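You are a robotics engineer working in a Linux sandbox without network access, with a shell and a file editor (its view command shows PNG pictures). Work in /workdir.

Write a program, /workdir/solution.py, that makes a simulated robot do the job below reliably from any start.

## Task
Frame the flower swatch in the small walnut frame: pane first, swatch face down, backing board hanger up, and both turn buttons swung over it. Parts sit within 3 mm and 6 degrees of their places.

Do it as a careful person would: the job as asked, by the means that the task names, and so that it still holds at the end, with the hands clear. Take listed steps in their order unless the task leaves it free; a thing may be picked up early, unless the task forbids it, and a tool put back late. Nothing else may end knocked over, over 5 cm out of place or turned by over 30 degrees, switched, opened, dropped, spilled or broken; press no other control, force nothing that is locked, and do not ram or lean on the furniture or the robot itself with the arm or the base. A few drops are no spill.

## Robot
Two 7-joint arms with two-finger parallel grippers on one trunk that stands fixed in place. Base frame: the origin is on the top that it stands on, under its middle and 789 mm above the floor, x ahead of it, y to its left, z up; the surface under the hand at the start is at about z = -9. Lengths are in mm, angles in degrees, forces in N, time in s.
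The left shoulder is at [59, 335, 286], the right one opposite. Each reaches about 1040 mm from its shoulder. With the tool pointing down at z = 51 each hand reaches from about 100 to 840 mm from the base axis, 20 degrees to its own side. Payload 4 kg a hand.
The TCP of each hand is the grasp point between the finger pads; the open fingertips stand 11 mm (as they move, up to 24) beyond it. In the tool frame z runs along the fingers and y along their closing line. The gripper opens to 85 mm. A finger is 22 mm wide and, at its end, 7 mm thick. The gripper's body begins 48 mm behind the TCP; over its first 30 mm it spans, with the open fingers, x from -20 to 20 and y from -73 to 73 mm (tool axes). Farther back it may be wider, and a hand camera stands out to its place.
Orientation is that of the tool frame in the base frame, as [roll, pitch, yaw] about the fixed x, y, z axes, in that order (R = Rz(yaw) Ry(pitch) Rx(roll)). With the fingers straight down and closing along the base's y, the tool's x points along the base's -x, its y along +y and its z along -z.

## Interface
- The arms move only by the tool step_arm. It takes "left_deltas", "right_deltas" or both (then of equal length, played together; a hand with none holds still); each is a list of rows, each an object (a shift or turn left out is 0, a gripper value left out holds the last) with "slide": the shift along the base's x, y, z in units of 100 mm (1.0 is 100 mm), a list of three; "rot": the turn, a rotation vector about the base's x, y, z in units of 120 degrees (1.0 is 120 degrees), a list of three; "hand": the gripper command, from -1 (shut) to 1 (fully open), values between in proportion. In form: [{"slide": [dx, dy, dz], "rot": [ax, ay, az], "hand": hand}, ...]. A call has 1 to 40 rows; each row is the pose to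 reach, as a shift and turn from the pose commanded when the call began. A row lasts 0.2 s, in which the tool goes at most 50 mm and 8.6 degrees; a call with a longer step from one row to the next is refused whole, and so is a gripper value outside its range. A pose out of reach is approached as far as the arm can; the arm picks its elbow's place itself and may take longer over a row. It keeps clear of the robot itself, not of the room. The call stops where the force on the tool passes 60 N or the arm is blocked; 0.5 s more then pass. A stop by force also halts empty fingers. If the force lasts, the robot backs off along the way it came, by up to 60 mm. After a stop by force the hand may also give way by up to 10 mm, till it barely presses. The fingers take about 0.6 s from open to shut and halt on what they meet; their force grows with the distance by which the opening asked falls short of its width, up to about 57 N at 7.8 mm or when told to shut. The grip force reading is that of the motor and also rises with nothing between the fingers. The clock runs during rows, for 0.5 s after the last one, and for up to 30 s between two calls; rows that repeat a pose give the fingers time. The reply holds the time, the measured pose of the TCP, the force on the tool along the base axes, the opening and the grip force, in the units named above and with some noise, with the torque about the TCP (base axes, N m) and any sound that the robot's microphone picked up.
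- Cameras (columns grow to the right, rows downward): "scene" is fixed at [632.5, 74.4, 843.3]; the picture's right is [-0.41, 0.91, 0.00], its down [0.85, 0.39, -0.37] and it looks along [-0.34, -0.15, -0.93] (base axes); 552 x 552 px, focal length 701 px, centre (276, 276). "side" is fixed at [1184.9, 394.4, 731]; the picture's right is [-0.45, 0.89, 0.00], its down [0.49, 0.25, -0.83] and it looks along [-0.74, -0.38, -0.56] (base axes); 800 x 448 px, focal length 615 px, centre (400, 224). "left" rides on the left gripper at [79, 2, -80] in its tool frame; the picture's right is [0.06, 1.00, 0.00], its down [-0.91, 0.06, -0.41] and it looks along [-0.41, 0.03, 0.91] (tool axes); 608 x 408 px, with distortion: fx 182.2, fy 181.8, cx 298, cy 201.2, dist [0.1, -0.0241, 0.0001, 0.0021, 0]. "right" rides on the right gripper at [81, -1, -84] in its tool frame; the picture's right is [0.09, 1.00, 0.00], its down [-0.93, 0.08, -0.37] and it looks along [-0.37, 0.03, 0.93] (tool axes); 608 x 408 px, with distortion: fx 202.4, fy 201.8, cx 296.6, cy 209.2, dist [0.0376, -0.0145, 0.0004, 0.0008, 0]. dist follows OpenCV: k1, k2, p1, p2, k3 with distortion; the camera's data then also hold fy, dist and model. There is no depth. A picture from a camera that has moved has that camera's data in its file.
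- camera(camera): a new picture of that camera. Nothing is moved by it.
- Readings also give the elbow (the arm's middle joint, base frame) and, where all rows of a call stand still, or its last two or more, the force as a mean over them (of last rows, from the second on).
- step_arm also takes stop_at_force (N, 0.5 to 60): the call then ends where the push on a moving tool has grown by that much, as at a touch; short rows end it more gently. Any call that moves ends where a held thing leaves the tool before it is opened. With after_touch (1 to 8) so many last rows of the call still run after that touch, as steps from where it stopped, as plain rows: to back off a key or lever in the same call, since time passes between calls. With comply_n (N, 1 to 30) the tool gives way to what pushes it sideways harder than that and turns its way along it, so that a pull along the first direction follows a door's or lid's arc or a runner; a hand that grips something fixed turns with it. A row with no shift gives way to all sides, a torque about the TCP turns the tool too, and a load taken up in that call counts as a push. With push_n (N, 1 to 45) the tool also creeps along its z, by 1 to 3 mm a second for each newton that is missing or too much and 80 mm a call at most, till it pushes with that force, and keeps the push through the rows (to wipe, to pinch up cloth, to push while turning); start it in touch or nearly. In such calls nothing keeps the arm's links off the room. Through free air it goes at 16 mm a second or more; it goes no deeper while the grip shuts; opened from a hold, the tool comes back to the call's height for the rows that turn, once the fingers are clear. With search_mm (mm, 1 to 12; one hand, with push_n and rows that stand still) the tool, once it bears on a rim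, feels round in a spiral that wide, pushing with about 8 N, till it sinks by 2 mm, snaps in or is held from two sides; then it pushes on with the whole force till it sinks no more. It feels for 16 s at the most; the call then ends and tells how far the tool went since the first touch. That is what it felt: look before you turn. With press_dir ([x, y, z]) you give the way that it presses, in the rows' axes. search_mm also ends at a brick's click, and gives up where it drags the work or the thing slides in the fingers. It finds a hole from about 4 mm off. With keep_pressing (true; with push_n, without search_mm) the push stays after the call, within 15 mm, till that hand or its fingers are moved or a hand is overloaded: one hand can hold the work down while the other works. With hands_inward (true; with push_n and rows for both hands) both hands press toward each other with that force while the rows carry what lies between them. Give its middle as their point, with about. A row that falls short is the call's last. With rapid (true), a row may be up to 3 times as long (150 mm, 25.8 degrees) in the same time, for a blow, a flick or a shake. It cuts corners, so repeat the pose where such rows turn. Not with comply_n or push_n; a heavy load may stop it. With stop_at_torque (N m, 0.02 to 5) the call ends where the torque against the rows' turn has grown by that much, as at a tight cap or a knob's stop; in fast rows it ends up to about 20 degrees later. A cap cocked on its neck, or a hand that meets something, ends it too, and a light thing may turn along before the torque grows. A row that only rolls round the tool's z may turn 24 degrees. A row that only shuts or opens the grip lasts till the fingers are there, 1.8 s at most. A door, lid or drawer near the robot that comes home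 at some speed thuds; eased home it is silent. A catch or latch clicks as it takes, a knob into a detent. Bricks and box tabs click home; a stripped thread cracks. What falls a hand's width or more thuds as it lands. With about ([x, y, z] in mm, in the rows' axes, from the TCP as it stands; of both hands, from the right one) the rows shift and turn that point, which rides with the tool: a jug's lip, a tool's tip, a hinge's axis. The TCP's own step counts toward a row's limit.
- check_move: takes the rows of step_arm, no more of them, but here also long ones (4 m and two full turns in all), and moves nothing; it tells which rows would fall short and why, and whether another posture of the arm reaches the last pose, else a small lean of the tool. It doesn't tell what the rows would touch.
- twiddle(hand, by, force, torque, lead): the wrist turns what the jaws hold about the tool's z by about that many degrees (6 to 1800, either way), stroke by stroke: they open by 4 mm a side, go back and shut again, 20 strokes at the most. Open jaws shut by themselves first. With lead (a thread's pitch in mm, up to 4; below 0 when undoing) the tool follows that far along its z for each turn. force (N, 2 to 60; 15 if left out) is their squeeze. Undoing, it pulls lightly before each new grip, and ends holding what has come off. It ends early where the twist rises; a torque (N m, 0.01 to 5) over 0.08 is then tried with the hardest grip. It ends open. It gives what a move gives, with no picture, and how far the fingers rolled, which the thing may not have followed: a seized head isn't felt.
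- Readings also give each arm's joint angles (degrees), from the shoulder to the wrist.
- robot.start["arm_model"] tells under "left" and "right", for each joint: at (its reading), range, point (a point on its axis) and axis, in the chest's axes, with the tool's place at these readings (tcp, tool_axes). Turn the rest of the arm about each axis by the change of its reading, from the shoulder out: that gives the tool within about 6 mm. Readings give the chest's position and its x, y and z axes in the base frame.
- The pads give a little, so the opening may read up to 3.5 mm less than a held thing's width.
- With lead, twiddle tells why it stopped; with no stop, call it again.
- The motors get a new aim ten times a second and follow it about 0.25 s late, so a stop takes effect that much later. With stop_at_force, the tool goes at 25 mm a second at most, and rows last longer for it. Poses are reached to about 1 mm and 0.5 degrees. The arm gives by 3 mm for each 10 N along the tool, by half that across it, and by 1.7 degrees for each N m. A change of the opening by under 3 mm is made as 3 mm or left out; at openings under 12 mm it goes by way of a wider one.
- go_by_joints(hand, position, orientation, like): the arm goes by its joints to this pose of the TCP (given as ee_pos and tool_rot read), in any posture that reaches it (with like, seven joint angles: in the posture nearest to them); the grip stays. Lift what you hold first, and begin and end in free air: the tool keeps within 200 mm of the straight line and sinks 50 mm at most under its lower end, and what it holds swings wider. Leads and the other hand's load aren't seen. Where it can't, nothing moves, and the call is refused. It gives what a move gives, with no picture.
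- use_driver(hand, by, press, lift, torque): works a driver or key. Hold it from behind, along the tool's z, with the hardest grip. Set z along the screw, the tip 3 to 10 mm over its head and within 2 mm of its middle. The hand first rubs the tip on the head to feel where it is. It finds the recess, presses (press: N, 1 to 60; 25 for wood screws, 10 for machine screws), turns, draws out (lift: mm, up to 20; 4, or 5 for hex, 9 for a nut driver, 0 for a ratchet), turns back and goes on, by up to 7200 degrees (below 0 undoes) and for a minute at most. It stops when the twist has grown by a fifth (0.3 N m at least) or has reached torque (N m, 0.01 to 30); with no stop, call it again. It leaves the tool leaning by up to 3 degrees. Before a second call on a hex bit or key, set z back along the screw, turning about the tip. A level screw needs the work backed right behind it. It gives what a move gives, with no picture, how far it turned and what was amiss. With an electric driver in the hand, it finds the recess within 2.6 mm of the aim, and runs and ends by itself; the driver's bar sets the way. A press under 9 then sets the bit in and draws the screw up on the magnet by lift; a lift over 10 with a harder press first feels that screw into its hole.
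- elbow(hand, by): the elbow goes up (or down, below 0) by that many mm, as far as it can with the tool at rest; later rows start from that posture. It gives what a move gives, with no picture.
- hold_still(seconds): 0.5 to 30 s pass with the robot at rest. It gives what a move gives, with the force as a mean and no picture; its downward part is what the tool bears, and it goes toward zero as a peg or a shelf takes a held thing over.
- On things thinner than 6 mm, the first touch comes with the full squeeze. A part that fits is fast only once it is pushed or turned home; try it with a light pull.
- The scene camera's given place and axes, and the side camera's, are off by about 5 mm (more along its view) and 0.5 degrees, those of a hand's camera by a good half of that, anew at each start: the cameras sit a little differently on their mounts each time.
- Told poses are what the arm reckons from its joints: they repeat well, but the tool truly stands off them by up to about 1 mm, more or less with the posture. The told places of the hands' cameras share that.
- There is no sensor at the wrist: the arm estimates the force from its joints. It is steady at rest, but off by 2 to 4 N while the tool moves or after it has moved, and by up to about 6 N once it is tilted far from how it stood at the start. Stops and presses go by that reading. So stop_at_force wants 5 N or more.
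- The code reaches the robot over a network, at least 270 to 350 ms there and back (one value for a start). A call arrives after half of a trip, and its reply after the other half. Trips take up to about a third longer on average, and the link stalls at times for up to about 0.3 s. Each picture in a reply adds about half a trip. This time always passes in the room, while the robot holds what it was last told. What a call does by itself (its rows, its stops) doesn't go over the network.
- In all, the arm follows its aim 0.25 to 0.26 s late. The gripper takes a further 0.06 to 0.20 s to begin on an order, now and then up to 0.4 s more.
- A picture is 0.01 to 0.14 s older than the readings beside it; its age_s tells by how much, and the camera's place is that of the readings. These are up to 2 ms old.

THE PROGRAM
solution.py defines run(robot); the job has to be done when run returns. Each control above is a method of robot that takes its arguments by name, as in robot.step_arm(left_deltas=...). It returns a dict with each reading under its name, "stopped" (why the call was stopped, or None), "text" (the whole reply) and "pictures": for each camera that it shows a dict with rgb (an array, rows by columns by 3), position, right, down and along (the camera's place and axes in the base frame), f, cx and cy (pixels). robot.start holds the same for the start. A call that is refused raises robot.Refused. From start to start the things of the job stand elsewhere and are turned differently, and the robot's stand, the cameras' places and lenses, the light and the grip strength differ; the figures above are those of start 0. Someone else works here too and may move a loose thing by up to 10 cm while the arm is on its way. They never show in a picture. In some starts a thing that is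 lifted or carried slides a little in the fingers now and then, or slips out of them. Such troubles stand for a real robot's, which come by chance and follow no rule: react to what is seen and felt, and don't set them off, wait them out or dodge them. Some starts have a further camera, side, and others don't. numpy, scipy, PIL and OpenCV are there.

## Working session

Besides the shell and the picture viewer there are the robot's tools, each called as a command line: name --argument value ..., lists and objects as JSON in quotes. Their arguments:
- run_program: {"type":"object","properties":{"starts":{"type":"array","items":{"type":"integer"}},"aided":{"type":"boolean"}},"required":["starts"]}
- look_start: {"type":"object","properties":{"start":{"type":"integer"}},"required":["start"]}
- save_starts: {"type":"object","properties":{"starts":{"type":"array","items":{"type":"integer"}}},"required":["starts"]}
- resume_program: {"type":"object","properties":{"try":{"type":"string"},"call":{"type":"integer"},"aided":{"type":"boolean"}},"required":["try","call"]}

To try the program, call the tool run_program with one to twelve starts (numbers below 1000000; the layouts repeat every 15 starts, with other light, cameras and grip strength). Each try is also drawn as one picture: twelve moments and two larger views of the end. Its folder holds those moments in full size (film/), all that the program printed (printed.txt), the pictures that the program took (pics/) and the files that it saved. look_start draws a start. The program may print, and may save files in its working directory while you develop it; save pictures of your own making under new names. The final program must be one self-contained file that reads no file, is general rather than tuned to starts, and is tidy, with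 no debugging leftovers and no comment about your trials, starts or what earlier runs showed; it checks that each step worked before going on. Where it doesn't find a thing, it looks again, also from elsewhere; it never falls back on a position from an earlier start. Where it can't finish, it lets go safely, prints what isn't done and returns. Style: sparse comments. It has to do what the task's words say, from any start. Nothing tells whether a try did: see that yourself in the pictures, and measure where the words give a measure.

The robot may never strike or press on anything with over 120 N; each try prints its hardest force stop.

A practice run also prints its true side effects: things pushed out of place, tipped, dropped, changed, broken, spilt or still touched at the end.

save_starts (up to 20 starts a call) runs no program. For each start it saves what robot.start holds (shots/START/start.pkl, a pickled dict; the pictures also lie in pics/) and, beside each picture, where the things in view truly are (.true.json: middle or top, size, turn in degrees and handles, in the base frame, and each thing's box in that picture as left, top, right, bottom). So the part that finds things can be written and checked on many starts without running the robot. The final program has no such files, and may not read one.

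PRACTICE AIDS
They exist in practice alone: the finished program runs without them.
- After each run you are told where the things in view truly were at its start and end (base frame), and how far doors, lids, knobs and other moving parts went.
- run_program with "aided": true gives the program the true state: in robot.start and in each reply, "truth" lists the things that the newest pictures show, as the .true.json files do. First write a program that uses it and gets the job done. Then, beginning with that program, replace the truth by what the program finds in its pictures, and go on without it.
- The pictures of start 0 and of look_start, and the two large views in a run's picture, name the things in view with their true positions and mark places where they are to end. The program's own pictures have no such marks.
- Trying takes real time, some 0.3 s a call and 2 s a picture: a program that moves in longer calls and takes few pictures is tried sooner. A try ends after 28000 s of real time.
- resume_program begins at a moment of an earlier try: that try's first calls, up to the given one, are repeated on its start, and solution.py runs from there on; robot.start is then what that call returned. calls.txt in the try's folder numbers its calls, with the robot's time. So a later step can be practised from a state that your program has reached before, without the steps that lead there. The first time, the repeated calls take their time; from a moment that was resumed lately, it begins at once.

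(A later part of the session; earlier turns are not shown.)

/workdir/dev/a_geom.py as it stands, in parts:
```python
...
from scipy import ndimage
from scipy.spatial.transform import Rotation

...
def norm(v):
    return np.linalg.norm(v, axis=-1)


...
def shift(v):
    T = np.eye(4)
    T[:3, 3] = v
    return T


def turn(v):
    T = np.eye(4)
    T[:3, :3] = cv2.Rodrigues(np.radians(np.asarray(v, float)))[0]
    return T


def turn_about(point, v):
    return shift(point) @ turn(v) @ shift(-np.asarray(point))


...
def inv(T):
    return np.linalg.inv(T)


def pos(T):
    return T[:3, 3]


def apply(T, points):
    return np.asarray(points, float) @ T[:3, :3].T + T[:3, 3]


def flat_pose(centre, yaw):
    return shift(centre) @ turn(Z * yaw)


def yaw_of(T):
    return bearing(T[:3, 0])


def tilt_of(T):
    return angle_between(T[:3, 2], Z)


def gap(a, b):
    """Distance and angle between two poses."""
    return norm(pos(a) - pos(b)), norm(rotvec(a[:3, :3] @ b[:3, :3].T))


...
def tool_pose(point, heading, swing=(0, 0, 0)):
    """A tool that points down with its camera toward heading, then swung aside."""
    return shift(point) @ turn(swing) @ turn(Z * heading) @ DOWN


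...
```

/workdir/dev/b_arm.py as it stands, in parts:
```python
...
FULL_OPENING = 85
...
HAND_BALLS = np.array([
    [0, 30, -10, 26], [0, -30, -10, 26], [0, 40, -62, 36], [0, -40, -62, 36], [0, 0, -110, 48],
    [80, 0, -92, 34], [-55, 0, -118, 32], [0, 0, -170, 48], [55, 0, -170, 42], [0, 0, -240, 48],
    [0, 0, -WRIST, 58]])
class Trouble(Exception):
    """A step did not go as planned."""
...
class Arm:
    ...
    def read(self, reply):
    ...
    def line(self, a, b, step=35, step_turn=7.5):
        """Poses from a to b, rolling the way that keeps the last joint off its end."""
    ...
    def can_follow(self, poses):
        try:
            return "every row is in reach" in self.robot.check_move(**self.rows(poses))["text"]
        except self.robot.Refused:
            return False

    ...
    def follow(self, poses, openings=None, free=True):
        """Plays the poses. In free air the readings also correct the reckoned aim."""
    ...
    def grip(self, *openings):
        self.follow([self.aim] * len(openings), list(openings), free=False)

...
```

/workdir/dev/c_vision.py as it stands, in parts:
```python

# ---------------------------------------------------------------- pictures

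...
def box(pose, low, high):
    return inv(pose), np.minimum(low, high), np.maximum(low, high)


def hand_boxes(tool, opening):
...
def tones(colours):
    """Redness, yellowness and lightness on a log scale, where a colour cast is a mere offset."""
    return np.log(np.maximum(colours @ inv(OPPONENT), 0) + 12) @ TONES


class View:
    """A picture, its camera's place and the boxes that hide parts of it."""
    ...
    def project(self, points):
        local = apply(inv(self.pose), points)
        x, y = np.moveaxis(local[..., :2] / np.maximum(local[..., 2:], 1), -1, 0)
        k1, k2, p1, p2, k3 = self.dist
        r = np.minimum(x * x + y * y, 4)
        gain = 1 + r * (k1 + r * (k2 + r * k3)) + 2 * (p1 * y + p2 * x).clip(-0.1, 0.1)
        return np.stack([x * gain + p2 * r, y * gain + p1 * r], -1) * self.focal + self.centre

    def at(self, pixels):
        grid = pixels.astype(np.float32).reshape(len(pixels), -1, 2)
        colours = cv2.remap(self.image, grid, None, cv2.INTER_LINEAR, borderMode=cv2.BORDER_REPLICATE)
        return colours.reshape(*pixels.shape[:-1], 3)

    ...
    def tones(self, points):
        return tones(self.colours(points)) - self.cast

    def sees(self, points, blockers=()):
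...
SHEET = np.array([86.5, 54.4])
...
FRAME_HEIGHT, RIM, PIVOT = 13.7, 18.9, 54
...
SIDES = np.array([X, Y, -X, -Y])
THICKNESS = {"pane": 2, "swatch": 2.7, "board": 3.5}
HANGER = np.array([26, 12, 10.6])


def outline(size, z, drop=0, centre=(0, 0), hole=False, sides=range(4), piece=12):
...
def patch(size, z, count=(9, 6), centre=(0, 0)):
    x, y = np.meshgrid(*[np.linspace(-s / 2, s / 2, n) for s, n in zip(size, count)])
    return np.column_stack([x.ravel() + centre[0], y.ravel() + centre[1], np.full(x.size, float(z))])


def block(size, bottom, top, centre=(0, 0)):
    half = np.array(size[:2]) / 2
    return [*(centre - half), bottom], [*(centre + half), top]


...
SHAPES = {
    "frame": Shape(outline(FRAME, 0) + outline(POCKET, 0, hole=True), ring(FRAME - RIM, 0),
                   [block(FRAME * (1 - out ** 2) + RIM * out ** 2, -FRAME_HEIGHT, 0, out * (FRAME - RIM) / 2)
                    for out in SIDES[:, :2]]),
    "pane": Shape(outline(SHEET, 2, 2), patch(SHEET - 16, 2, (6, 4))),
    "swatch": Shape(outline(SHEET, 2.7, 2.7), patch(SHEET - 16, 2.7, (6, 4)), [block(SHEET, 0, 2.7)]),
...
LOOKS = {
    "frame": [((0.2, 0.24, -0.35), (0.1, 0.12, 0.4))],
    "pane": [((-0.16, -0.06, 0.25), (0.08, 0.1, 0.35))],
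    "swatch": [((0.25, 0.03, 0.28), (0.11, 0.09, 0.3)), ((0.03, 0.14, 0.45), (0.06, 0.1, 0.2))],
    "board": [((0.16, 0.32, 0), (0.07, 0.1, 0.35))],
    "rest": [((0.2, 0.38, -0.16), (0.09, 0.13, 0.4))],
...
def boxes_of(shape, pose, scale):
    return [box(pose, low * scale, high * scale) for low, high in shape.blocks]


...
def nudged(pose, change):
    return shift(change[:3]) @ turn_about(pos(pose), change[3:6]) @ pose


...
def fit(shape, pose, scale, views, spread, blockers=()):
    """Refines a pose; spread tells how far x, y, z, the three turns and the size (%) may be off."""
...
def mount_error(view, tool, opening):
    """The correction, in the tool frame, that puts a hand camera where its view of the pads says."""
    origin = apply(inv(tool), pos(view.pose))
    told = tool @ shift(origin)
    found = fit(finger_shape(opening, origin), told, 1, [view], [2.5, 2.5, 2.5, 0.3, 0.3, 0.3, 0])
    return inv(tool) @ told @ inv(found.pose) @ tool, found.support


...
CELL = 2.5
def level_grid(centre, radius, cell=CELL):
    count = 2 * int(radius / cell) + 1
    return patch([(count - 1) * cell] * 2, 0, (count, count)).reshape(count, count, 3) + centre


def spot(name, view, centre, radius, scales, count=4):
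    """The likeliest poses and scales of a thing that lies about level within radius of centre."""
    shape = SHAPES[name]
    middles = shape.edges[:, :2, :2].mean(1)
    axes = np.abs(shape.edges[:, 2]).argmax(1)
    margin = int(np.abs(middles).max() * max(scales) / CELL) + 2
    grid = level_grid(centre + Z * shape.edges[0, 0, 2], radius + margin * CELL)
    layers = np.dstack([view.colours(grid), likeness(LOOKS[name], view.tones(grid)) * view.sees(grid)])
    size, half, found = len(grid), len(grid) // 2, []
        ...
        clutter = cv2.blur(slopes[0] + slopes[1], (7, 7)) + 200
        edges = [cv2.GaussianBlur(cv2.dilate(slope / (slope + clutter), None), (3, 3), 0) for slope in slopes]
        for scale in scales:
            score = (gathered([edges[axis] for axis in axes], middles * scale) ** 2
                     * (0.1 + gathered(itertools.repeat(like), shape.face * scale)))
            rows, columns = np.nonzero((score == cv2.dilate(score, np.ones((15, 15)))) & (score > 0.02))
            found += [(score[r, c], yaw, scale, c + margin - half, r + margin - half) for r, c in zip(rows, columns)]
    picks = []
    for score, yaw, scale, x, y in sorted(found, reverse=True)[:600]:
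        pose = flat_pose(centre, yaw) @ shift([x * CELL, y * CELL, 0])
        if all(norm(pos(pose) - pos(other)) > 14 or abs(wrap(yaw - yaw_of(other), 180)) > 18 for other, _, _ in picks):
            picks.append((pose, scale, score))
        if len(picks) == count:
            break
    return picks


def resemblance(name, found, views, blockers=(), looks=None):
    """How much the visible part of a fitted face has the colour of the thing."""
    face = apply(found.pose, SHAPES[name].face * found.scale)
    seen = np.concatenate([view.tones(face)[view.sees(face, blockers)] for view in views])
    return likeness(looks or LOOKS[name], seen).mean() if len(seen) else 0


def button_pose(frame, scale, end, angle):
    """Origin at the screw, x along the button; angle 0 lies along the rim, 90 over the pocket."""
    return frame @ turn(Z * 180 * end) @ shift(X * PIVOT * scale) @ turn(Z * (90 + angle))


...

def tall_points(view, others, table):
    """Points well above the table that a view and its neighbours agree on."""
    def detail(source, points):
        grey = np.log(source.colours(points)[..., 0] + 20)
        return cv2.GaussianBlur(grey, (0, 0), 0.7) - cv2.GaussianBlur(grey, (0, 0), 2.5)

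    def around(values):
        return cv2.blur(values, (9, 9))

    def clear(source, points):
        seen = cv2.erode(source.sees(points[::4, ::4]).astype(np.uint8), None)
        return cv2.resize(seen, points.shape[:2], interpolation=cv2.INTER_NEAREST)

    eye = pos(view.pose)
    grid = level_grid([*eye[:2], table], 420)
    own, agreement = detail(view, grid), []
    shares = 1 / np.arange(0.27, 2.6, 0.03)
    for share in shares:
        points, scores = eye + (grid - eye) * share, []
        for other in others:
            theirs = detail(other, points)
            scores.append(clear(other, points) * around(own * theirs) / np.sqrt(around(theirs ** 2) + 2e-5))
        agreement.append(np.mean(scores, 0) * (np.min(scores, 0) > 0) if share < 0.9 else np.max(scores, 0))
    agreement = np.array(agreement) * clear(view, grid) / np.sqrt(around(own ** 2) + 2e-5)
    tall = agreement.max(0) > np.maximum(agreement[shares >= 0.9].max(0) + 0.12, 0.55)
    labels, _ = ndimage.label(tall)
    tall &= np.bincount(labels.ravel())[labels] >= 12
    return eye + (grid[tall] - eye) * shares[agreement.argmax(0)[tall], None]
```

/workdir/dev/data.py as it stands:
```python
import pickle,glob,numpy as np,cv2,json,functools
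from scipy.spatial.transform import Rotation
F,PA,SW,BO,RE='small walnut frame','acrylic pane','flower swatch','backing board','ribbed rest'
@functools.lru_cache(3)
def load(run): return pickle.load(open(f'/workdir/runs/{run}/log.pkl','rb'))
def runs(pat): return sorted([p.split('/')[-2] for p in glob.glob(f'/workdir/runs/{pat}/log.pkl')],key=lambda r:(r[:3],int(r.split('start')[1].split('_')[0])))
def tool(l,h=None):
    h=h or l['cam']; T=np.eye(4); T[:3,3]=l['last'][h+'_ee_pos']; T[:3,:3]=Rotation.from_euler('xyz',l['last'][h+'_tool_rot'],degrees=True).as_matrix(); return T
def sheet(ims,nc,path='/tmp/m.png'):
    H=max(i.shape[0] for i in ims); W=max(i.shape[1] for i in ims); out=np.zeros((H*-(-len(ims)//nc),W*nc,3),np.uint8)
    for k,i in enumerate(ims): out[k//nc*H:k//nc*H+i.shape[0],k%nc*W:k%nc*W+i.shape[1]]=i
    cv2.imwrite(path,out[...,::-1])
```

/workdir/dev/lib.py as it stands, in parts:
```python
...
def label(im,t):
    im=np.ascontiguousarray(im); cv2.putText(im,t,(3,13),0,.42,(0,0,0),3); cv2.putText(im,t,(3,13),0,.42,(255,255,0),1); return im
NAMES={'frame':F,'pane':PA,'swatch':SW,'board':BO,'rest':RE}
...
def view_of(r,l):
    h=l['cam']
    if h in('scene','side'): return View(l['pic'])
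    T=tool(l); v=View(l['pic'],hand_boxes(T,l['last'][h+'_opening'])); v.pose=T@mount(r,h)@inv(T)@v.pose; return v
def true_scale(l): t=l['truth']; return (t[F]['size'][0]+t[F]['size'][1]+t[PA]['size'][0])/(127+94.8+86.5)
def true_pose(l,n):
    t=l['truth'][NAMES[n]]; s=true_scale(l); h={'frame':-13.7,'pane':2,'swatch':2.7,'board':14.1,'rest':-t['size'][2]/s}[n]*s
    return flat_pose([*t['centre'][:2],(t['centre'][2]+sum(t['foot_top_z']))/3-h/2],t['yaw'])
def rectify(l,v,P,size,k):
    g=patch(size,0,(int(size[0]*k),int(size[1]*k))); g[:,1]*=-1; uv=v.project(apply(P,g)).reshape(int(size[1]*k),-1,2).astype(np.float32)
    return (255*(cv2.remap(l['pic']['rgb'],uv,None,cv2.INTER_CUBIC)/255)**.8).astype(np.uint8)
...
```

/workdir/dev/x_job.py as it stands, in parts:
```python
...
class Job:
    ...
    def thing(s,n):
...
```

View /tmp/m.png

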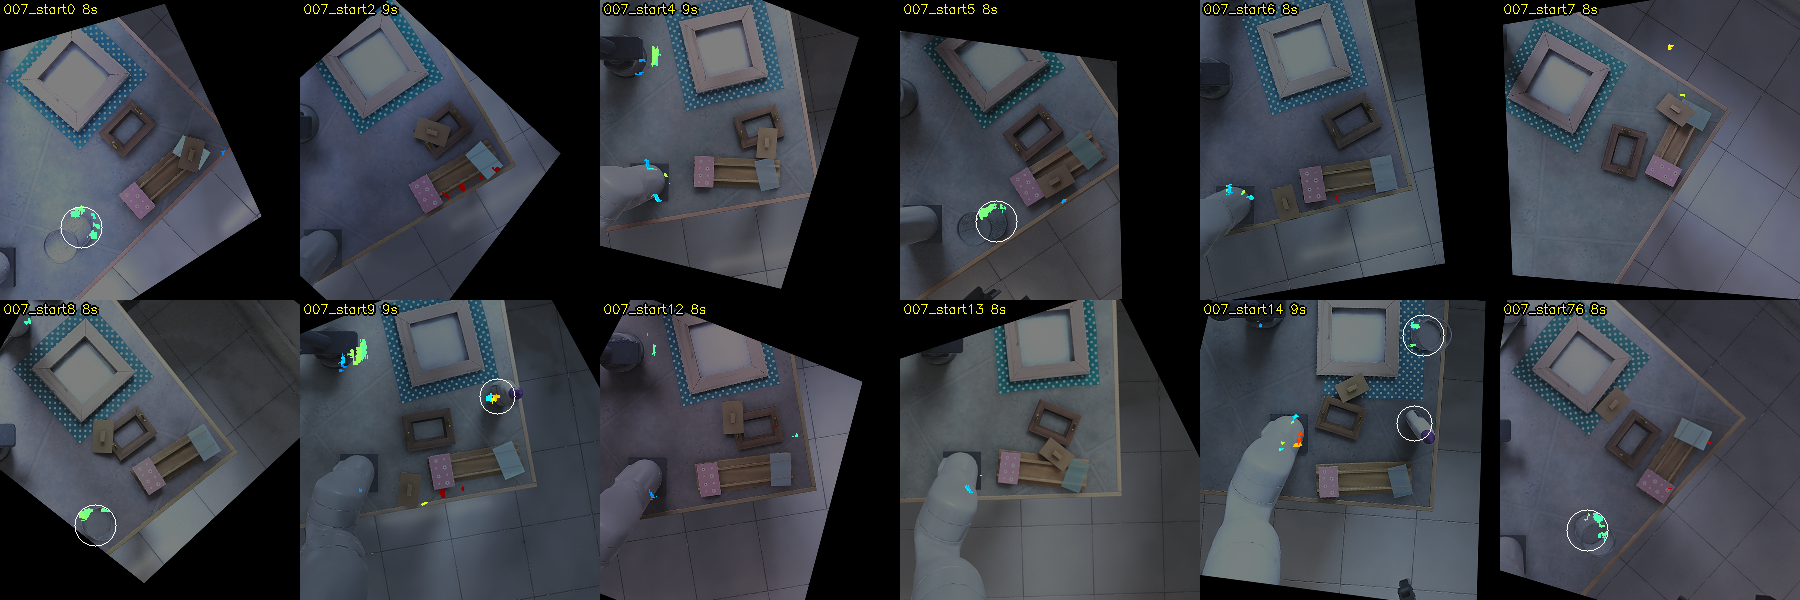

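```bash
cd /workdir/dev; cat x_e1.py | head -60; cat ../runs/008_start6/printed.txt | head -20; grep -h " swatch " ../runs/007*/printed.txt | cut -c1-110; python - <<'E'
import pickle
d=pickle.load(open('/workdir/shots/0/start.pkl','rb')); print(d['arm_model']['right']['range'])
E
cat > /tmp/t7.py <<'E'
import sys,time; sys.path.insert(0,'/workdir/dev')
exec(open('/workdir/dev/lib.py').read())
E=collections.defaultdict(list)
for r in runs('00[67]*'):
    L=load(r)
    for l in L:
        if l['tag'] in('pane near','board near'):
            n=l['tag'].split()[0]; v=view_of(r,l); s=true_scale(l); T=tool(l); P=true_pose(l,n); Fp=true_pose(l,'frame'); H=inv(flat_pose([0,0,0],yaw_of(T)))
            p=fit(SHAPES[n],nudged(P,np.array([1,-1,1,1,1,1.])),s,[v],[3,3,3,3,3,2,0]); f=fit(SHAPES['frame'],nudged(Fp,np.array([1,1,0,0,0,1.])),s,[v],[3,3,1,0,0,2,0],[box(p.pose,*np.multiply(block(SHEET+3,0,3),s))])
            e=np.r_[apply(H,pos(p.pose)-pos(P)),apply(H,pos(f.pose)-pos(Fp))]; E[n].append(e)
            print(f'{r:12}',n,f'{p.support:.2f} {p.shown:.2f} {f.support:.2f} {f.shown:.2f}',e,e[:3]-e[3:],round(tilt_of(p.pose),1),l['truth'][NAMES[n]]['tilt'],'rel',apply(H,pos(p.pose)-pos(f.pose)))
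for n in E: print(n,np.mean(E[n],0),np.std(E[n],0))
E
python /tmp/t7.py
```

```text
def settle(arm,T,n=4,tol=.15,say=False):
    arm.move(T,4,free=False)
    for _ in range(n):
        e=pos(T)-pos(arm.pose)
        if say: print(np.round(e,1),end='')
        if abs(e[2])<tol and not say: break
        arm.move(shift(e)@arm.aim,free=False)
def exp(s):
    for a in s.arms: s.park(a)
    s.snap('scene','first'); T=s.r.T; s.table=T[F]['foot_top_z'][0]; arm=s.arms[1]; w=T[PA]['size'][1]
    P=s.thing(PA); R=s.thing(RE); u=-((pos(P)-pos(R))@R[:3,1])/(P[:3,0]@R[:3,1]); sk=wrap(yaw_of(P)-yaw_of(R)-90,180)
    face=lambda P: P if abs(wrap(yaw_of(P)-bearing(pos(P)-arm.shoulder)))<90 else P@HALF_TURN
    g=face(P@shift([u,0,-6])@turn(Z*(np.clip(sk,-5,5)-sk)))@DOWN@shift(-Z*tip_reach(w))
    s.go(arm,shift(Z*25)@g); arm.grip(w+12); settle(arm,shift(Z*20)@g,say=True); print(); arm.move(g,6); arm.grip(w+6,w+2,w-6,w-6); w=min(arm.opening,w+.4); print('w',arm.opening); arm.move(shift(Z*14)@g,8)
    spot=np.array({0:[290,-110],1:[230,-160]}[int(T[F]['centre'][1]<-60)]+[s.table]); g=tool_pose(spot+Z*(tip_reach(w)+1),yaw_of(R)); s.go(arm,shift(Z*20)@g); arm.move(g,6); arm.grip(w+9); arm.move(shift(Z*10)@g)
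    for lean,clear,sq in((0,.3,.7),(0,.3,4),(0,.8,1.5),(25,.3,.7),(25,.3,4),(0,0,1.5),(0,-.5,1.5)):
        P=face(s.thing(PA)); P[2,3]=s.table; s.r.tag=f'{lean} {clear} {sq}'
        g=P@shift(Z*11*abs(np.sin(np.radians(lean))))@DOWN@turn(-Y*lean)@shift(-Z*tip_reach(w))
        try:
            arm.move(shift(Z*10)@g); arm.grip(w+7); arm.move(shift(Z*3)@g,4); hit=arm.touch(shift(-Z*6)@g); z0=pos(arm.pose)[2]+(tip_reach(w)-tip_reach(arm.opening))*np.cos(np.radians(lean)); f=arm.force[2]
            g2=shift(Z*(z0+clear-g[2,3]))@g; settle(arm,g2); z1=pos(arm.pose)[2]-z0
            arm.grip(w+3.2-min(sq,1)); arm.grip(w-sq,w-sq); o=(arm.opening,arm.squeeze,round(pos(arm.pose)[2]-z0,1))
            if sq==4: s.snap('right','pinch')
            print(lean,clear,sq,'touch',hit,round(z0-g[2,3],1),f,'at',round(z1,1),*o,end=' ')
            arm.move(shift(Z*12)@g2,5); print('lifted',T[PA]['foot_top_z'][0]-s.table); arm.move(shift(Z*1)@g2,4)
        except Trouble as e: print('T',str(e)[20:70])
        arm.grip(w+9); arm.move(shift(Z*12)@arm.aim)
    S=face(s.thing(SW)); g=S@shift(-Z*.0)@DOWN@shift(-Z*tip_reach(w)); s.go(arm,shift(Z*20)@g)
    for sq in(-.4,0,.3,.6,1.):
        g=face(s.thing(SW))@DOWN@shift(-Z*tip_reach(w)); s.r.tag='sw'
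        try:
            arm.move(g,5); arm.grip(w+3.2-sq); arm.grip(w-sq,w-sq); print('sw',sq,round(w-arm.opening,1),arm.squeeze,end=' '); s.snap('right',f'sw {sq}'); arm.move(shift(Z*10)@g,4); print('lifted',np.subtract(T[SW]['foot_top_z'],S[2,3])); arm.move(g,4)
        except Trouble as e: print('T',str(e)[20:70])
        arm.grip(w+8)
    arm.move(shift(Z*60)@arm.aim)
Job.run=exp
[ 0.1 -0.1 -0. ][ 0.  -0.1 -0.1][-0.1  1.1 -0. ][ 0.  -0.1 -0. ]
w 56.4
0 0.3 0.7 touch True 0.9 0.8 at 0.6 55.6 0.2 1.1 lifted 0.0
0 0.3 4 touch True 1.0 2.5 at 0.3 49.6 4.1 2.9 T ght hand): the held thing left the tool; the comma
0 0.8 1.5 touch True 1.1 1.6 at 1.1 55.6 0.0 1.2 lifted 0.0
25 0.3 0.7 touch True 0.8 1.0 at 0.4 56.9 2.7 0.4 lifted 12.0
25 0.3 4 touch True 1.9 0.3 at 0.4 56.4 20.8 -0.5 lifted 12.0
0 0 1.5 touch True 2.4 -0.2 at 0.6 55.2 0.0 0.5 lifted 0.0
T ght hand): the held thing left the tool; the comma
T ach
T ach
T ach
T ach
T ach
 swatch right 1 35 1 40 True 7.8 0.0 [  0.  -12.4  16.6] [-168.6   90.1  -66.6]
 swatch right -1 35 -1 40 True 3.0 2.9 [-0.9 -1.5 -4.2] [ 0.2 -2.1 -4. ]
TROUBLE swatch no way
 swatch right 1 35 -1 40 True 3.6 0.0 [-0.6 -0.4 53.6] [174.1 -25.7  85.5]
 swatch right -1 35 -1 40 True 4.3 3.1 [-0.2 -0.9 -6.3] [ 0.2 -1.1 -6.7]
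 swatch left 1 35 1 40 True 2.3 0.4 [-2.  17.5 -8.2] TROUBLE swatch held stopped in row 19 (left hand): the he
 swatch left 1 35 1 50 True 4.8 0.0 [  2.1 -11.   24.3] [ 83.3 -69.3  98.1]
 swatch left 1 35 1 50 True 4.9 0.0 [-1.4 -9.2 27.4] [-50.  115.2 -59.3]
 swatch right 1 35 1 40 True 4.5 3.5 [-0.8 10.  -4.2] TROUBLE swatch held stopped in row 5 (right hand): the h
[[-175.0, 175.0], [-126.0, 126.0], [-175.0, 175.0], [2.0, 145.0], [-175.0, 175.0], [-117.0, 117.0], [-175.0, 175.0]]
006_start3   pane 0.99 0.55 0.75 0.41 [-0.02 -0.51  0.1   1.69 -0.01 -0.35] [-1.71 -0.5   0.45] 0.8 0 rel [-1.71 -0.5   4.56]
006_start3   board 0.96 0.55 0.84 0.41 [ 0.26  0.02  0.43  0.01  0.09 -0.64] [ 0.24 -0.07  1.07] 0.6 0 rel [ 0.24 -0.07  4.1 ]
007_start5   pane 0.96 0.50 0.82 0.40 [ 1.47  1.    0.19  1.74  1.   -0.31] [-0.27 -0.    0.5 ] 0.7 0 rel [-1.68 -0.15  7.3 ]
007_start5   board 0.93 0.55 0.73 0.34 [ 1.27 -0.49  0.51 -0.82 -0.42 -0.55] [ 2.08 -0.07  1.06] 0.4 0 rel [1.31 0.56 3.8 ]
007_start6   pane 1.00 0.45 0.81 0.43 [0.09 0.08 0.39 0.22 0.19 0.37] [-0.13 -0.11  0.02] 0.4 0 rel [-0.13 -0.11  8.51]
007_start6   board 0.82 0.55 0.64 0.41 [ 1.25  0.19 -0.19  0.76 -0.7  -0.23] [0.49 0.89 0.04] 1.4 0 rel [-0.87  0.51  3.9 ]
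007_start7   pane 0.94 0.55 0.53 0.41 [1.1  1.07 1.23 1.45 0.34 1.18] [-0.35  0.73  0.05] 1.0 0 rel [-1.32  0.48  7.49]
007_start8   pane 0.97 0.55 0.68 0.41 [-0.48  0.56  0.06 -0.32  0.42 -0.25] [-0.16  0.14  0.31] 2.0 0 rel [1.24 0.36 7.69]
007_start8   board 0.89 0.55 0.80 0.34 [ 0.52  0.55  0.65 -0.28  0.25 -0.27] [0.79 0.3  0.91] 0.3 0 rel [ 1.6  -0.29  2.77]
007_start9   pane 1.00 0.45 0.72 0.43 [ 0.46 -0.37  0.31  0.8   0.3   0.47] [-0.33 -0.67 -0.17] 1.7 2 rel [-1.32 -0.5   1.2 ]
007_start12  pane 0.99 0.45 0.81 0.38 [ 0.34 -0.5   0.29  0.88 -0.68  0.11] [-0.55  0.18  0.18] 0.5 0 rel [-0.55  0.18  8.46]
007_start13  pane 0.99 0.45 0.77 0.41 [-0.2   0.24  0.06 -0.3   0.38 -0.1 ] [ 0.1  -0.14  0.16] 0.9 0 rel [ 1.4  -0.69  7.26]
007_start13  board 0.93 0.55 0.86 0.41 [ 1.07 -0.02  0.86  0.34 -0.26 -0.73] [0.74 0.24 1.59] 1.4 0 rel [0.74 0.24 4.46]
007_start14  pane 0.97 0.64 0.69 0.38 [-0.32 -0.55 -0.39  0.43 -0.22 -1.25] [-0.75 -0.34  0.85] 1.1 0 rel [ 0.2  -0.03  7.91]
007_start76  pane 1.00 0.45 0.88 0.38 [-0.12  0.42 -0.24  0.35  0.03 -0.25] [-0.47  0.39  0.  ] 2.0 2 rel [-0.47  0.39  4.5 ]
pane [ 0.23  0.14  0.2   0.69  0.17 -0.04] [0.6  0.59 0.41 0.72 0.42 0.61]
board [ 0.87  0.05  0.45  0.   -0.21 -0.48] [0.41 0.34 0.35 0.54 0.34 0.2 ]
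```

```bash
cd /workdir/dev; python - <<'E'
s=open('c_vision.py').read()
s=s[:s.index('def tall_points')]+'''def raised_points(view, others, table):
    """Points well above the table on which a view and its neighbours agree."""
    def enlarged(values):
        return cv2.resize(values.astype(np.float32), None, fx=4, fy=4)

    def around(values):
        return cv2.blur(values, (9, 9))

    def detail(source, points):
        grey = np.log(source.at(enlarged(source.project(points)))[..., 0] + 20)
        grey = cv2.GaussianBlur(grey, (0, 0), 0.7) - cv2.GaussianBlur(grey, (0, 0), 2.5)
        return grey, enlarged(ndimage.binary_erosion(source.sees(points))) / np.sqrt(around(grey ** 2) + 2e-5)

    eye = pos(view.pose)
    rays = level_grid([*eye[:2], table], 400, 4 * CELL) - eye
    shares = 1 / np.arange(0.27, 2.5, 0.04)
    (own, own_gain), agreement = detail(view, eye + rays), []
    for share in shares:
        scores = [around(own * grey) * gain for grey, gain in (detail(other, eye + rays * share) for other in others)]
        agreement.append(own_gain * (np.mean if share < 0.9 else np.max)(scores, 0))
    agreement = np.array(agreement)
    raised = agreement.max(0) > np.maximum(agreement[shares >= 0.9].max(0) + 0.08, 0.5)
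    raised = ndimage.binary_opening(raised, np.ones((2, 2)))
    return eye + enlarged(rays)[raised] * shares[agreement.argmax(0)[raised], None]


def tall_points(views, table):
    """The raised points that at least two views of a sweep find, thinned out."""
    clouds = [raised_points(b, [a, c], table) for a, b, c in zip(views, views[1:], views[2:])]
    points = np.vstack([a[cKDTree(b).query(a)[0] < 6] for a, b in itertools.combinations(clouds, 2)])
    cells, counts = np.unique(np.round(points / 10), axis=0, return_counts=True)
    return cells[counts >= 3] * 10


def bare_table(view, grid):
    """Where a level grid shows nothing but the plain top."""
    seen = cv2.GaussianBlur(view.tones(grid), (0, 0), 0.8)
    edges = np.abs(seen - cv2.GaussianBlur(seen, (0, 0), 2.5)).sum(-1)
    return view.sees(grid) & (norm(seen[..., :2]) < 0.16) & (cv2.blur(edges, (3, 3)) < 0.05)
'''
open('c_vision.py','w').write(s)
s=open('a_geom.py').read()
s=s.replace('from scipy.spatial.transform','from scipy.spatial import ConvexHull, cKDTree\nfrom scipy.spatial.transform')
open('a_geom.py','w').write(s)
E
cat > d_bench.py <<'E'


# ---------------------------------------------------------------- moving about and finding things

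PARTS = ("pane", "swatch", "board")
# Height of each part's underside over the frame's rim once it is seated.
SEAT = {"pane": -9.3, "swatch": -7.3, "board": -4.6}


class HandCamera:
    def __init__(self, arm):
        self.arm, self.mount = arm, np.eye(4)
        self.open_pictures = []

    def shot(self):
        picture = self.arm.robot.camera(camera=self.arm.name)["pictures"][self.arm.name]
        tool, opening = self.arm.pose, self.arm.opening
        if opening > FULL_OPENING - 1.5 and len(self.open_pictures) < 8:
            self.open_pictures.append(picture["rgb"])
            pads = View(dict(picture, rgb=np.mean(self.open_pictures, 0)))
            mount, support = mount_error(pads, tool, FULL_OPENING)
            if support > 0.55:
                self.mount = mount
        return picture, tool, opening

    def view(self, shot=None):
        picture, tool, opening = shot or self.shot()
        view = View(picture, hand_boxes(tool, opening))
        view.pose = tool @ self.mount @ inv(tool) @ view.pose
        return view


class Bench:
    """Both arms, the cameras, and what is known of the things on the table."""

    def __init__(self, robot):
        self.robot = robot
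        self.arms = [Arm(robot, "left"), Arm(robot, "right")]
        self.cameras = {arm: HandCamera(arm) for arm in self.arms}
        self.parked = set()
        self.load = np.zeros((0, 3))
        self.tall = np.zeros((0, 3))
        self.table, self.scale, self.scales = 0.0, 1.0, []
        self.known = {}
        self.scene = self.pair = self.focus = None

    def crowding(self, poses):
        """How far the hand would come into the margin round tall things."""
        offsets = np.array([apply(T, HAND_BALLS[:, :3]) for T in poses])[:, :, None] - self.tall
        offsets[..., 2] = np.maximum(offsets[..., 2] - 10, 0)
        return np.max(HAND_BALLS[:, 3:] + 20 - norm(offsets), initial=0)

    def route(self, arm, a, b, step=35, heights=(35, 80, 130, 210)):
        """A way from a to b that keeps the fingers and their load over the things between."""
        lowest = np.vstack([self.load, patch((22, 70), 20, (2, 2))])
        straight, allowed = [a] + arm.line(a, b, step), self.crowding([a, b])
        for height in heights:
            path = [shift(Z * max(0, self.table + height - apply(T, lowest)[:, 2].min())) @ T for T in straight]
            if self.crowding(path) <= allowed:
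                break
        return arm.line(a, path[0], step) + path[1:] + arm.line(path[-1], b, step)

    def go(self, arm, T, **how):
        self.parked.discard(arm)
        arm.follow(self.route(arm, arm.aim, T, **how))

    def park(self, arm, wide=False):
        """Takes an arm out of the other's way, or wide, out of the fixed cameras' sight of the table."""
        spots = [tool_pose(arm.shoulder + apply(turn(Z * angle * arm.outward), X * 370), (angle - 60) * arm.outward)
                 for angle in (0, 20, 40, 60, 85)]
        edge = max((pos(thing.pose)[1] * arm.outward for thing in self.known.values()), default=np.inf)
        target = next((T for T in spots if pos(T)[1] * arm.outward > edge + (330 if wide else 240)), spots[-1])
        if (wide or arm not in self.parked) and gap(arm.aim, target)[0] > 20:
            self.go(arm, target, step=45)
        self.parked.add(arm)

    def choose(self, options, purpose):
        """Takes options of (cost, tool poses, plan); gives an arm and the best plan that it can reach."""
        ranked = []
        for arm, (cost, poses, plan) in itertools.product(self.arms, options):
            strain = max(arm.strain(T) for T in poses)
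            if strain < 50:
                turning = sum(gap(a, b)[1] for a, b in zip([arm.aim] + poses, poses))
                cost += strain + self.crowding(poses) / 2 + turning / 200 + (arm in self.parked)
                ranked.append((cost, len(ranked), arm, poses, plan))
        for _, _, arm, poses, plan in sorted(ranked)[:40]:
            self.park(self.arms[arm is self.arms[0]])
            legs = [self.route(arm, a, b) for a, b in zip([arm.aim] + poses, poses)]
            stride = max(4, sum(map(len, legs)) // (40 - len(legs)) + 1)
            if arm.can_follow([T for leg in legs for T in leg[::-stride][::-1]]):
                return arm, plan
        raise Trouble(f"neither hand can {purpose}")

    def pictures(self, options, opening=FULL_OPENING):
        """Views from each pose of the best option of (cost, tool poses)."""
        arm, poses = self.choose([(cost, poses, poses) for cost, poses in options], "get a view")
        shots = []
        for T in poses:
            self.go(arm, T)
            if abs(arm.opening - opening) > 3:
                arm.grip(opening)
            shots.append(self.cameras[arm].shot())
        return [self.cameras[arm].view(shot) for shot in shots]

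    def look_at(self, pose):
        """Takes a close pair of views, slantwise to the thing's edges."""
        swings = [(0, np.zeros(3))] + [(1.5, side * 20) for side in SIDES]
        self.pair = self.pictures([
            (cost + (distance - 170) / 20,
             [tool_pose(pos(pose), yaw_of(pose) + heading, swing) @ shift([distance / 4 - 80, y, 82 - distance])
              for y in (-45, 45)])
            for heading in (45, 135, 225, 315) for cost, swing in swings for distance in (170, 260)])
        self.focus = pos(pose)

    def sweep(self, centre, count):
        """Views from a zigzag high over centre."""
        above = [*centre[:2], self.table + 290]
        return self.pictures([
            (2 - stride / 18, [tool_pose(above, heading) @ shift([stride * (k - (count - 1) / 2) - 50, 25 * (-1) ** k, 0])
                               @ turn(Y * 12) for k in range(count)])
            for heading in range(0, 360, 30) for stride in (36, 20)], opening=0)

    def map_tall_things(self):
        centre = np.mean([pos(thing.pose) for thing in self.known.values()], 0)
        self.tall = tall_points(self.sweep(centre, 8), self.table)

    def solids(self, names):
        return [b for name in names if name in self.known for b in boxes_of(SHAPES[name], *self.known[name][:2])]

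    def headroom(self, points, but):
        """How far the points can sink before one meets the table or a known thing."""
        room, solids = points[:, 2] - self.table, self.solids(set(self.known) - {but})
        solids += [box(button_pose(self.known["frame"].pose, self.scale, end, 0), *BUTTON * self.scale) for end in (0, 1)]
        for to_box, low, high in solids:
            local = apply(to_box, points)
            over = np.all((local[:, :2] > low[:2] - 1.5) & (local[:, :2] < high[:2] + 1.5), 1)
            room = np.where(over, np.minimum(room, local[:, 2] - high[2]), room)
        return room.min()

    def seat(self, name):
        return self.known["frame"].pose @ shift(Z * SEAT[name] * self.scale)

    def pocket_fits(self, name, views):
        """Fits of a part that is seated in the frame, or has one side on the rim."""
        starts = [self.seat(name)]
        for out, length in zip(SIDES, [*SHEET, *SHEET]):
            slope = np.cross(out, Z) * np.degrees(-SEAT[name] / length)
            starts.append(starts[0] @ shift(out * 4) @ turn_about(-out * length * self.scale / 2, slope))
        return [fit(SHAPES[name], start, self.scale, views, [2.5, 2.5, 0.8, 1.5, 1.5, 2, 0], self.solids(["frame"]))
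                for start in starts]

    def candidates(self, name, views, centre, radius, fits=(), blockers=None):
        """Pairs of (score, fit) for a thing near centre, best first."""
        sized = self.scales and name != "rest"
        stereo, loose = len(views) > 1, name in PARTS
        if blockers is None:
            blockers = self.solids(set(["board"] if loose else PARTS) - {name})
        tilt = loose * (10 if stereo else 3)
        spread = [4, 4, stereo * (name != "rest") * 8, tilt, tilt, 4, 0.5 if sized else 4]
        scales = [self.scale] if sized else [0.93, 0.99, 1.05]
        starts = spot(name, views[0], np.array([*centre[:2], self.table + (10 if loose else 15)]), radius, scales)
        fits = list(fits) + [fit(SHAPES[name], pose, scale, views, spread, blockers) for pose, scale in starts]
        return sorted(((rating(name, found, views, blockers), found) for found in fits), key=lambda pair: -pair[0])

    def overviews(self):
        """Views of the table, each with the middle of what it shows, from ever more places."""
        for arm in self.arms:
            self.park(arm, wide=True)
        self.scene = View(self.robot.camera(camera="scene")["pictures"]["scene"])
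        eye, along = pos(self.scene.pose), self.scene.pose[:3, 2]
        middle = eye - along * eye[2] / along[2]
        yield self.scene, middle
        if "side" in self.robot.start["pictures"]:
            yield View(self.robot.camera(camera="side")["pictures"]["side"]), middle
        for centre in (middle, middle - Y * 220, middle + Y * 220):
            yield self.sweep(centre, 1)[0], centre

    def survey(self, names):
        """Notes roughly where the named things are."""
        for view, middle in self.overviews():
            for name in names:
                self.known.pop(name, None)
                for score, found in self.candidates(name, [view], middle, 480)[:1]:
                    if score > 0.3:
                        self.known[name] = found
            if self.known:
                return
        raise Trouble("none of the things is in sight")

    def guesses(self, name):
        if name in self.known:
            yield self.known[name].pose
        for view, middle in self.overviews():
            yield from (found.pose for score, found in self.candidates(name, [view], middle, 480)[:2] if score > 0.15)

    def in_focus(self, pose):
        return self.pair is not None and norm(pos(pose) - self.focus) < 40

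    def find(self, name):
        """Measures a thing from close by, searching for it if it is not where it was."""
        for pose in self.guesses(name):
            for _ in range(2):
                if not self.in_focus(pose):
                    self.look_at(pose)
                framed = name in PARTS and self.in_focus(self.known["frame"].pose)
                fits = self.pocket_fits(name, self.pair) if framed else []
                ranked = self.candidates(name, self.pair, pos(pose), 130, fits)
                if not ranked or ranked[0][0] < 0.25:
                    break
                found = self.known[name] = ranked[0][1]
                pose = found.pose
                if self.in_focus(pose):
                    if name == "frame":
                        self.scales.append(found.scale)
                        self.scale = np.median(self.scales)
                        self.table = pos(pose)[2] - FRAME_HEIGHT * self.scale
                    return pose
        raise Trouble(f"the {name} was not found")
E
python - <<'E'
s=open('/workdir/dev/c_vision.py').read()
s=s.replace("for other, _, _ in picks):\n            picks.append((pose, scale, score))","for other, _ in picks):\n            picks.append((pose, scale))").replace("    for score, yaw, scale, x, y in sorted","    for _, yaw, scale, x, y in sorted").replace("scales, count=4)","scales, count=5)")
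s=s.replace('''def button_pose''','''def rating(name, found, views, blockers=()):
    """Near 1 for a fit that surely shows the thing."""
    colour = resemblance(name, found, views, blockers)
    if name in THICKNESS:
        rival = max(resemblance(name, found, views, blockers, LOOKS[other]) for other in THICKNESS)
        return found.support ** 4 * (colour + 0.1) * (colour >= rival) * min(1, found.shown / 0.75) ** 3
    return (found.support / 0.8) ** 3 * colour * min(1, found.shown / 0.3) ** 3


def button_pose''')
s=s.replace('''HANGER = np.array([26, 12, 10.6])
''','''HANGER = np.array([26, 12, 10.6])
BUTTON = np.array([[-4, -4, 0], [21, 4, 12]])
''')
s=s.replace('''patch(SHEET - 16, 2, (6, 4))),''','''patch(SHEET - 16, 2, (6, 4)), [block(SHEET, 0, 2)]),''')
open('/workdir/dev/c_vision.py','w').write(s)
E
cat > /tmp/t8.py <<'E'
import sys,time; sys.path.insert(0,'/workdir/dev')
exec(open('/workdir/dev/lib.py').read())
ims=[]
for r in runs('007*'):
    L=load(r); l=L[0]; v=view_of(r,l); c=np.array([300,-130,l['truth'][F]['foot_top_z'][0]]); g=level_grid(c,375); b=bare_table(v,g)
    im=rectify(l,v,shift(c),(752.5,752.5),.4001); im[...,0]=np.where(b[::-1],im[...,0],255)
    V=[view_of(r,l) for l in L if l['tag']=='overview']; t=time.time(); P=tall_points(V,c[2]); im=np.ascontiguousarray(im)
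    for p in P: cv2.circle(im,(int(150+(p[0]-c[0])*.4),int(150-(p[1]-c[1])*.4)),2,(0,255,0),-1)
    ims.append(label(im,r+f' {time.time()-t:.0f}s'))
    o=r
    for h in('left','right'):
        Q=[l for l in L if l['cam']==h and l['last'][h+'_opening']>84 and l['tag']!='overview']
        if len(Q)>=2:
            for n in(1,2):
                C,su=mount_error(View(dict(Q[0]['pic'],rgb=np.mean([l['pic']['rgb'] for l in Q[:n]],0))),tool(Q[0]),85); o+=f' {h[0]}{n} {su:.2f} {np.round(apply(C,[80,0,-82])-apply(mount(r,h),[80,0,-82]),1)}'
    print(o)
sheet(ims,6)
E
python /tmp/t8.py
```

```text
007_start0 r1 0.98 [-0.   0.1  0.4] r2 0.99 [-0.   0.1  0.4]
007_start2 r1 0.99 [-0.1  0.1 -0. ] r2 0.99 [-0.1  0.1 -0.1]
007_start4 l1 0.47 [-3.7  1.4  4.4] l2 0.88 [ 0.2  0.  -0.3] r1 0.88 [-0.6 -0.3 -0.1] r2 0.77 [-0.6 -0.3 -0.1]
007_start5 l1 0.83 [-0.1 -0.1  0.2] l2 0.97 [-0.2 -0.1  0.2] r1 0.98 [ 0.2  0.1 -0. ] r2 0.98 [ 0.1 -0.  -0.1]
007_start6 l1 0.99 [-0.1  0.1  0.2] l2 0.97 [-0.1 -0.   0.2] r1 0.99 [0.2 0.  0.7] r2 0.98 [0.2 0.1 0.6]
007_start7 l1 0.87 [-0.6 -0.2  0.7] l2 0.87 [-0.7  0.2  0.7] r1 1.00 [-0.4  0.3  0.5] r2 1.00 [-0.4  0.3  0.5]
007_start8 l1 0.86 [-0.1 -0.   0.1] l2 0.98 [-0.1 -0.1  0.2] r1 0.98 [-0.8 -0.3  0.8] r2 0.99 [-0.8 -0.4  0.8]
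007_start9 l1 0.98 [-0.1  0.   0.2] l2 0.99 [-0.1 -0.   0.1] r1 0.96 [0.2 0.2 0.3] r2 0.99 [0.3 0.1 0.3]
007_start12 l1 0.96 [-0.2  0.1  0.3] l2 0.97 [-0.2  0.1  0.2] r1 0.98 [-0.3 -0.2  0.3] r2 0.99 [-0.3 -0.3  0.4]
007_start13 l1 0.93 [-0.3 -0.4  0.2] l2 0.99 [-0.3 -0.   0.4] r1 0.82 [-0.3 -0.1  0.5] r2 0.82 [-0.3 -0.1  0.5]
007_start14 l1 0.82 [ 0.1  0.1 -0.2] l2 0.87 [ 0.   0.  -0.1] r1 0.84 [ 0.2  0.1 -0.2] r2 0.82 [ 0.2  0.1 -0.2]
007_start76 l1 0.97 [-0.2  0.1  0.1] l2 0.98 [-0.2  0.1  0.1] r1 0.94 [0.1 0.1 0.2] r2 0.89 [0.1 0.1 0.1]
```

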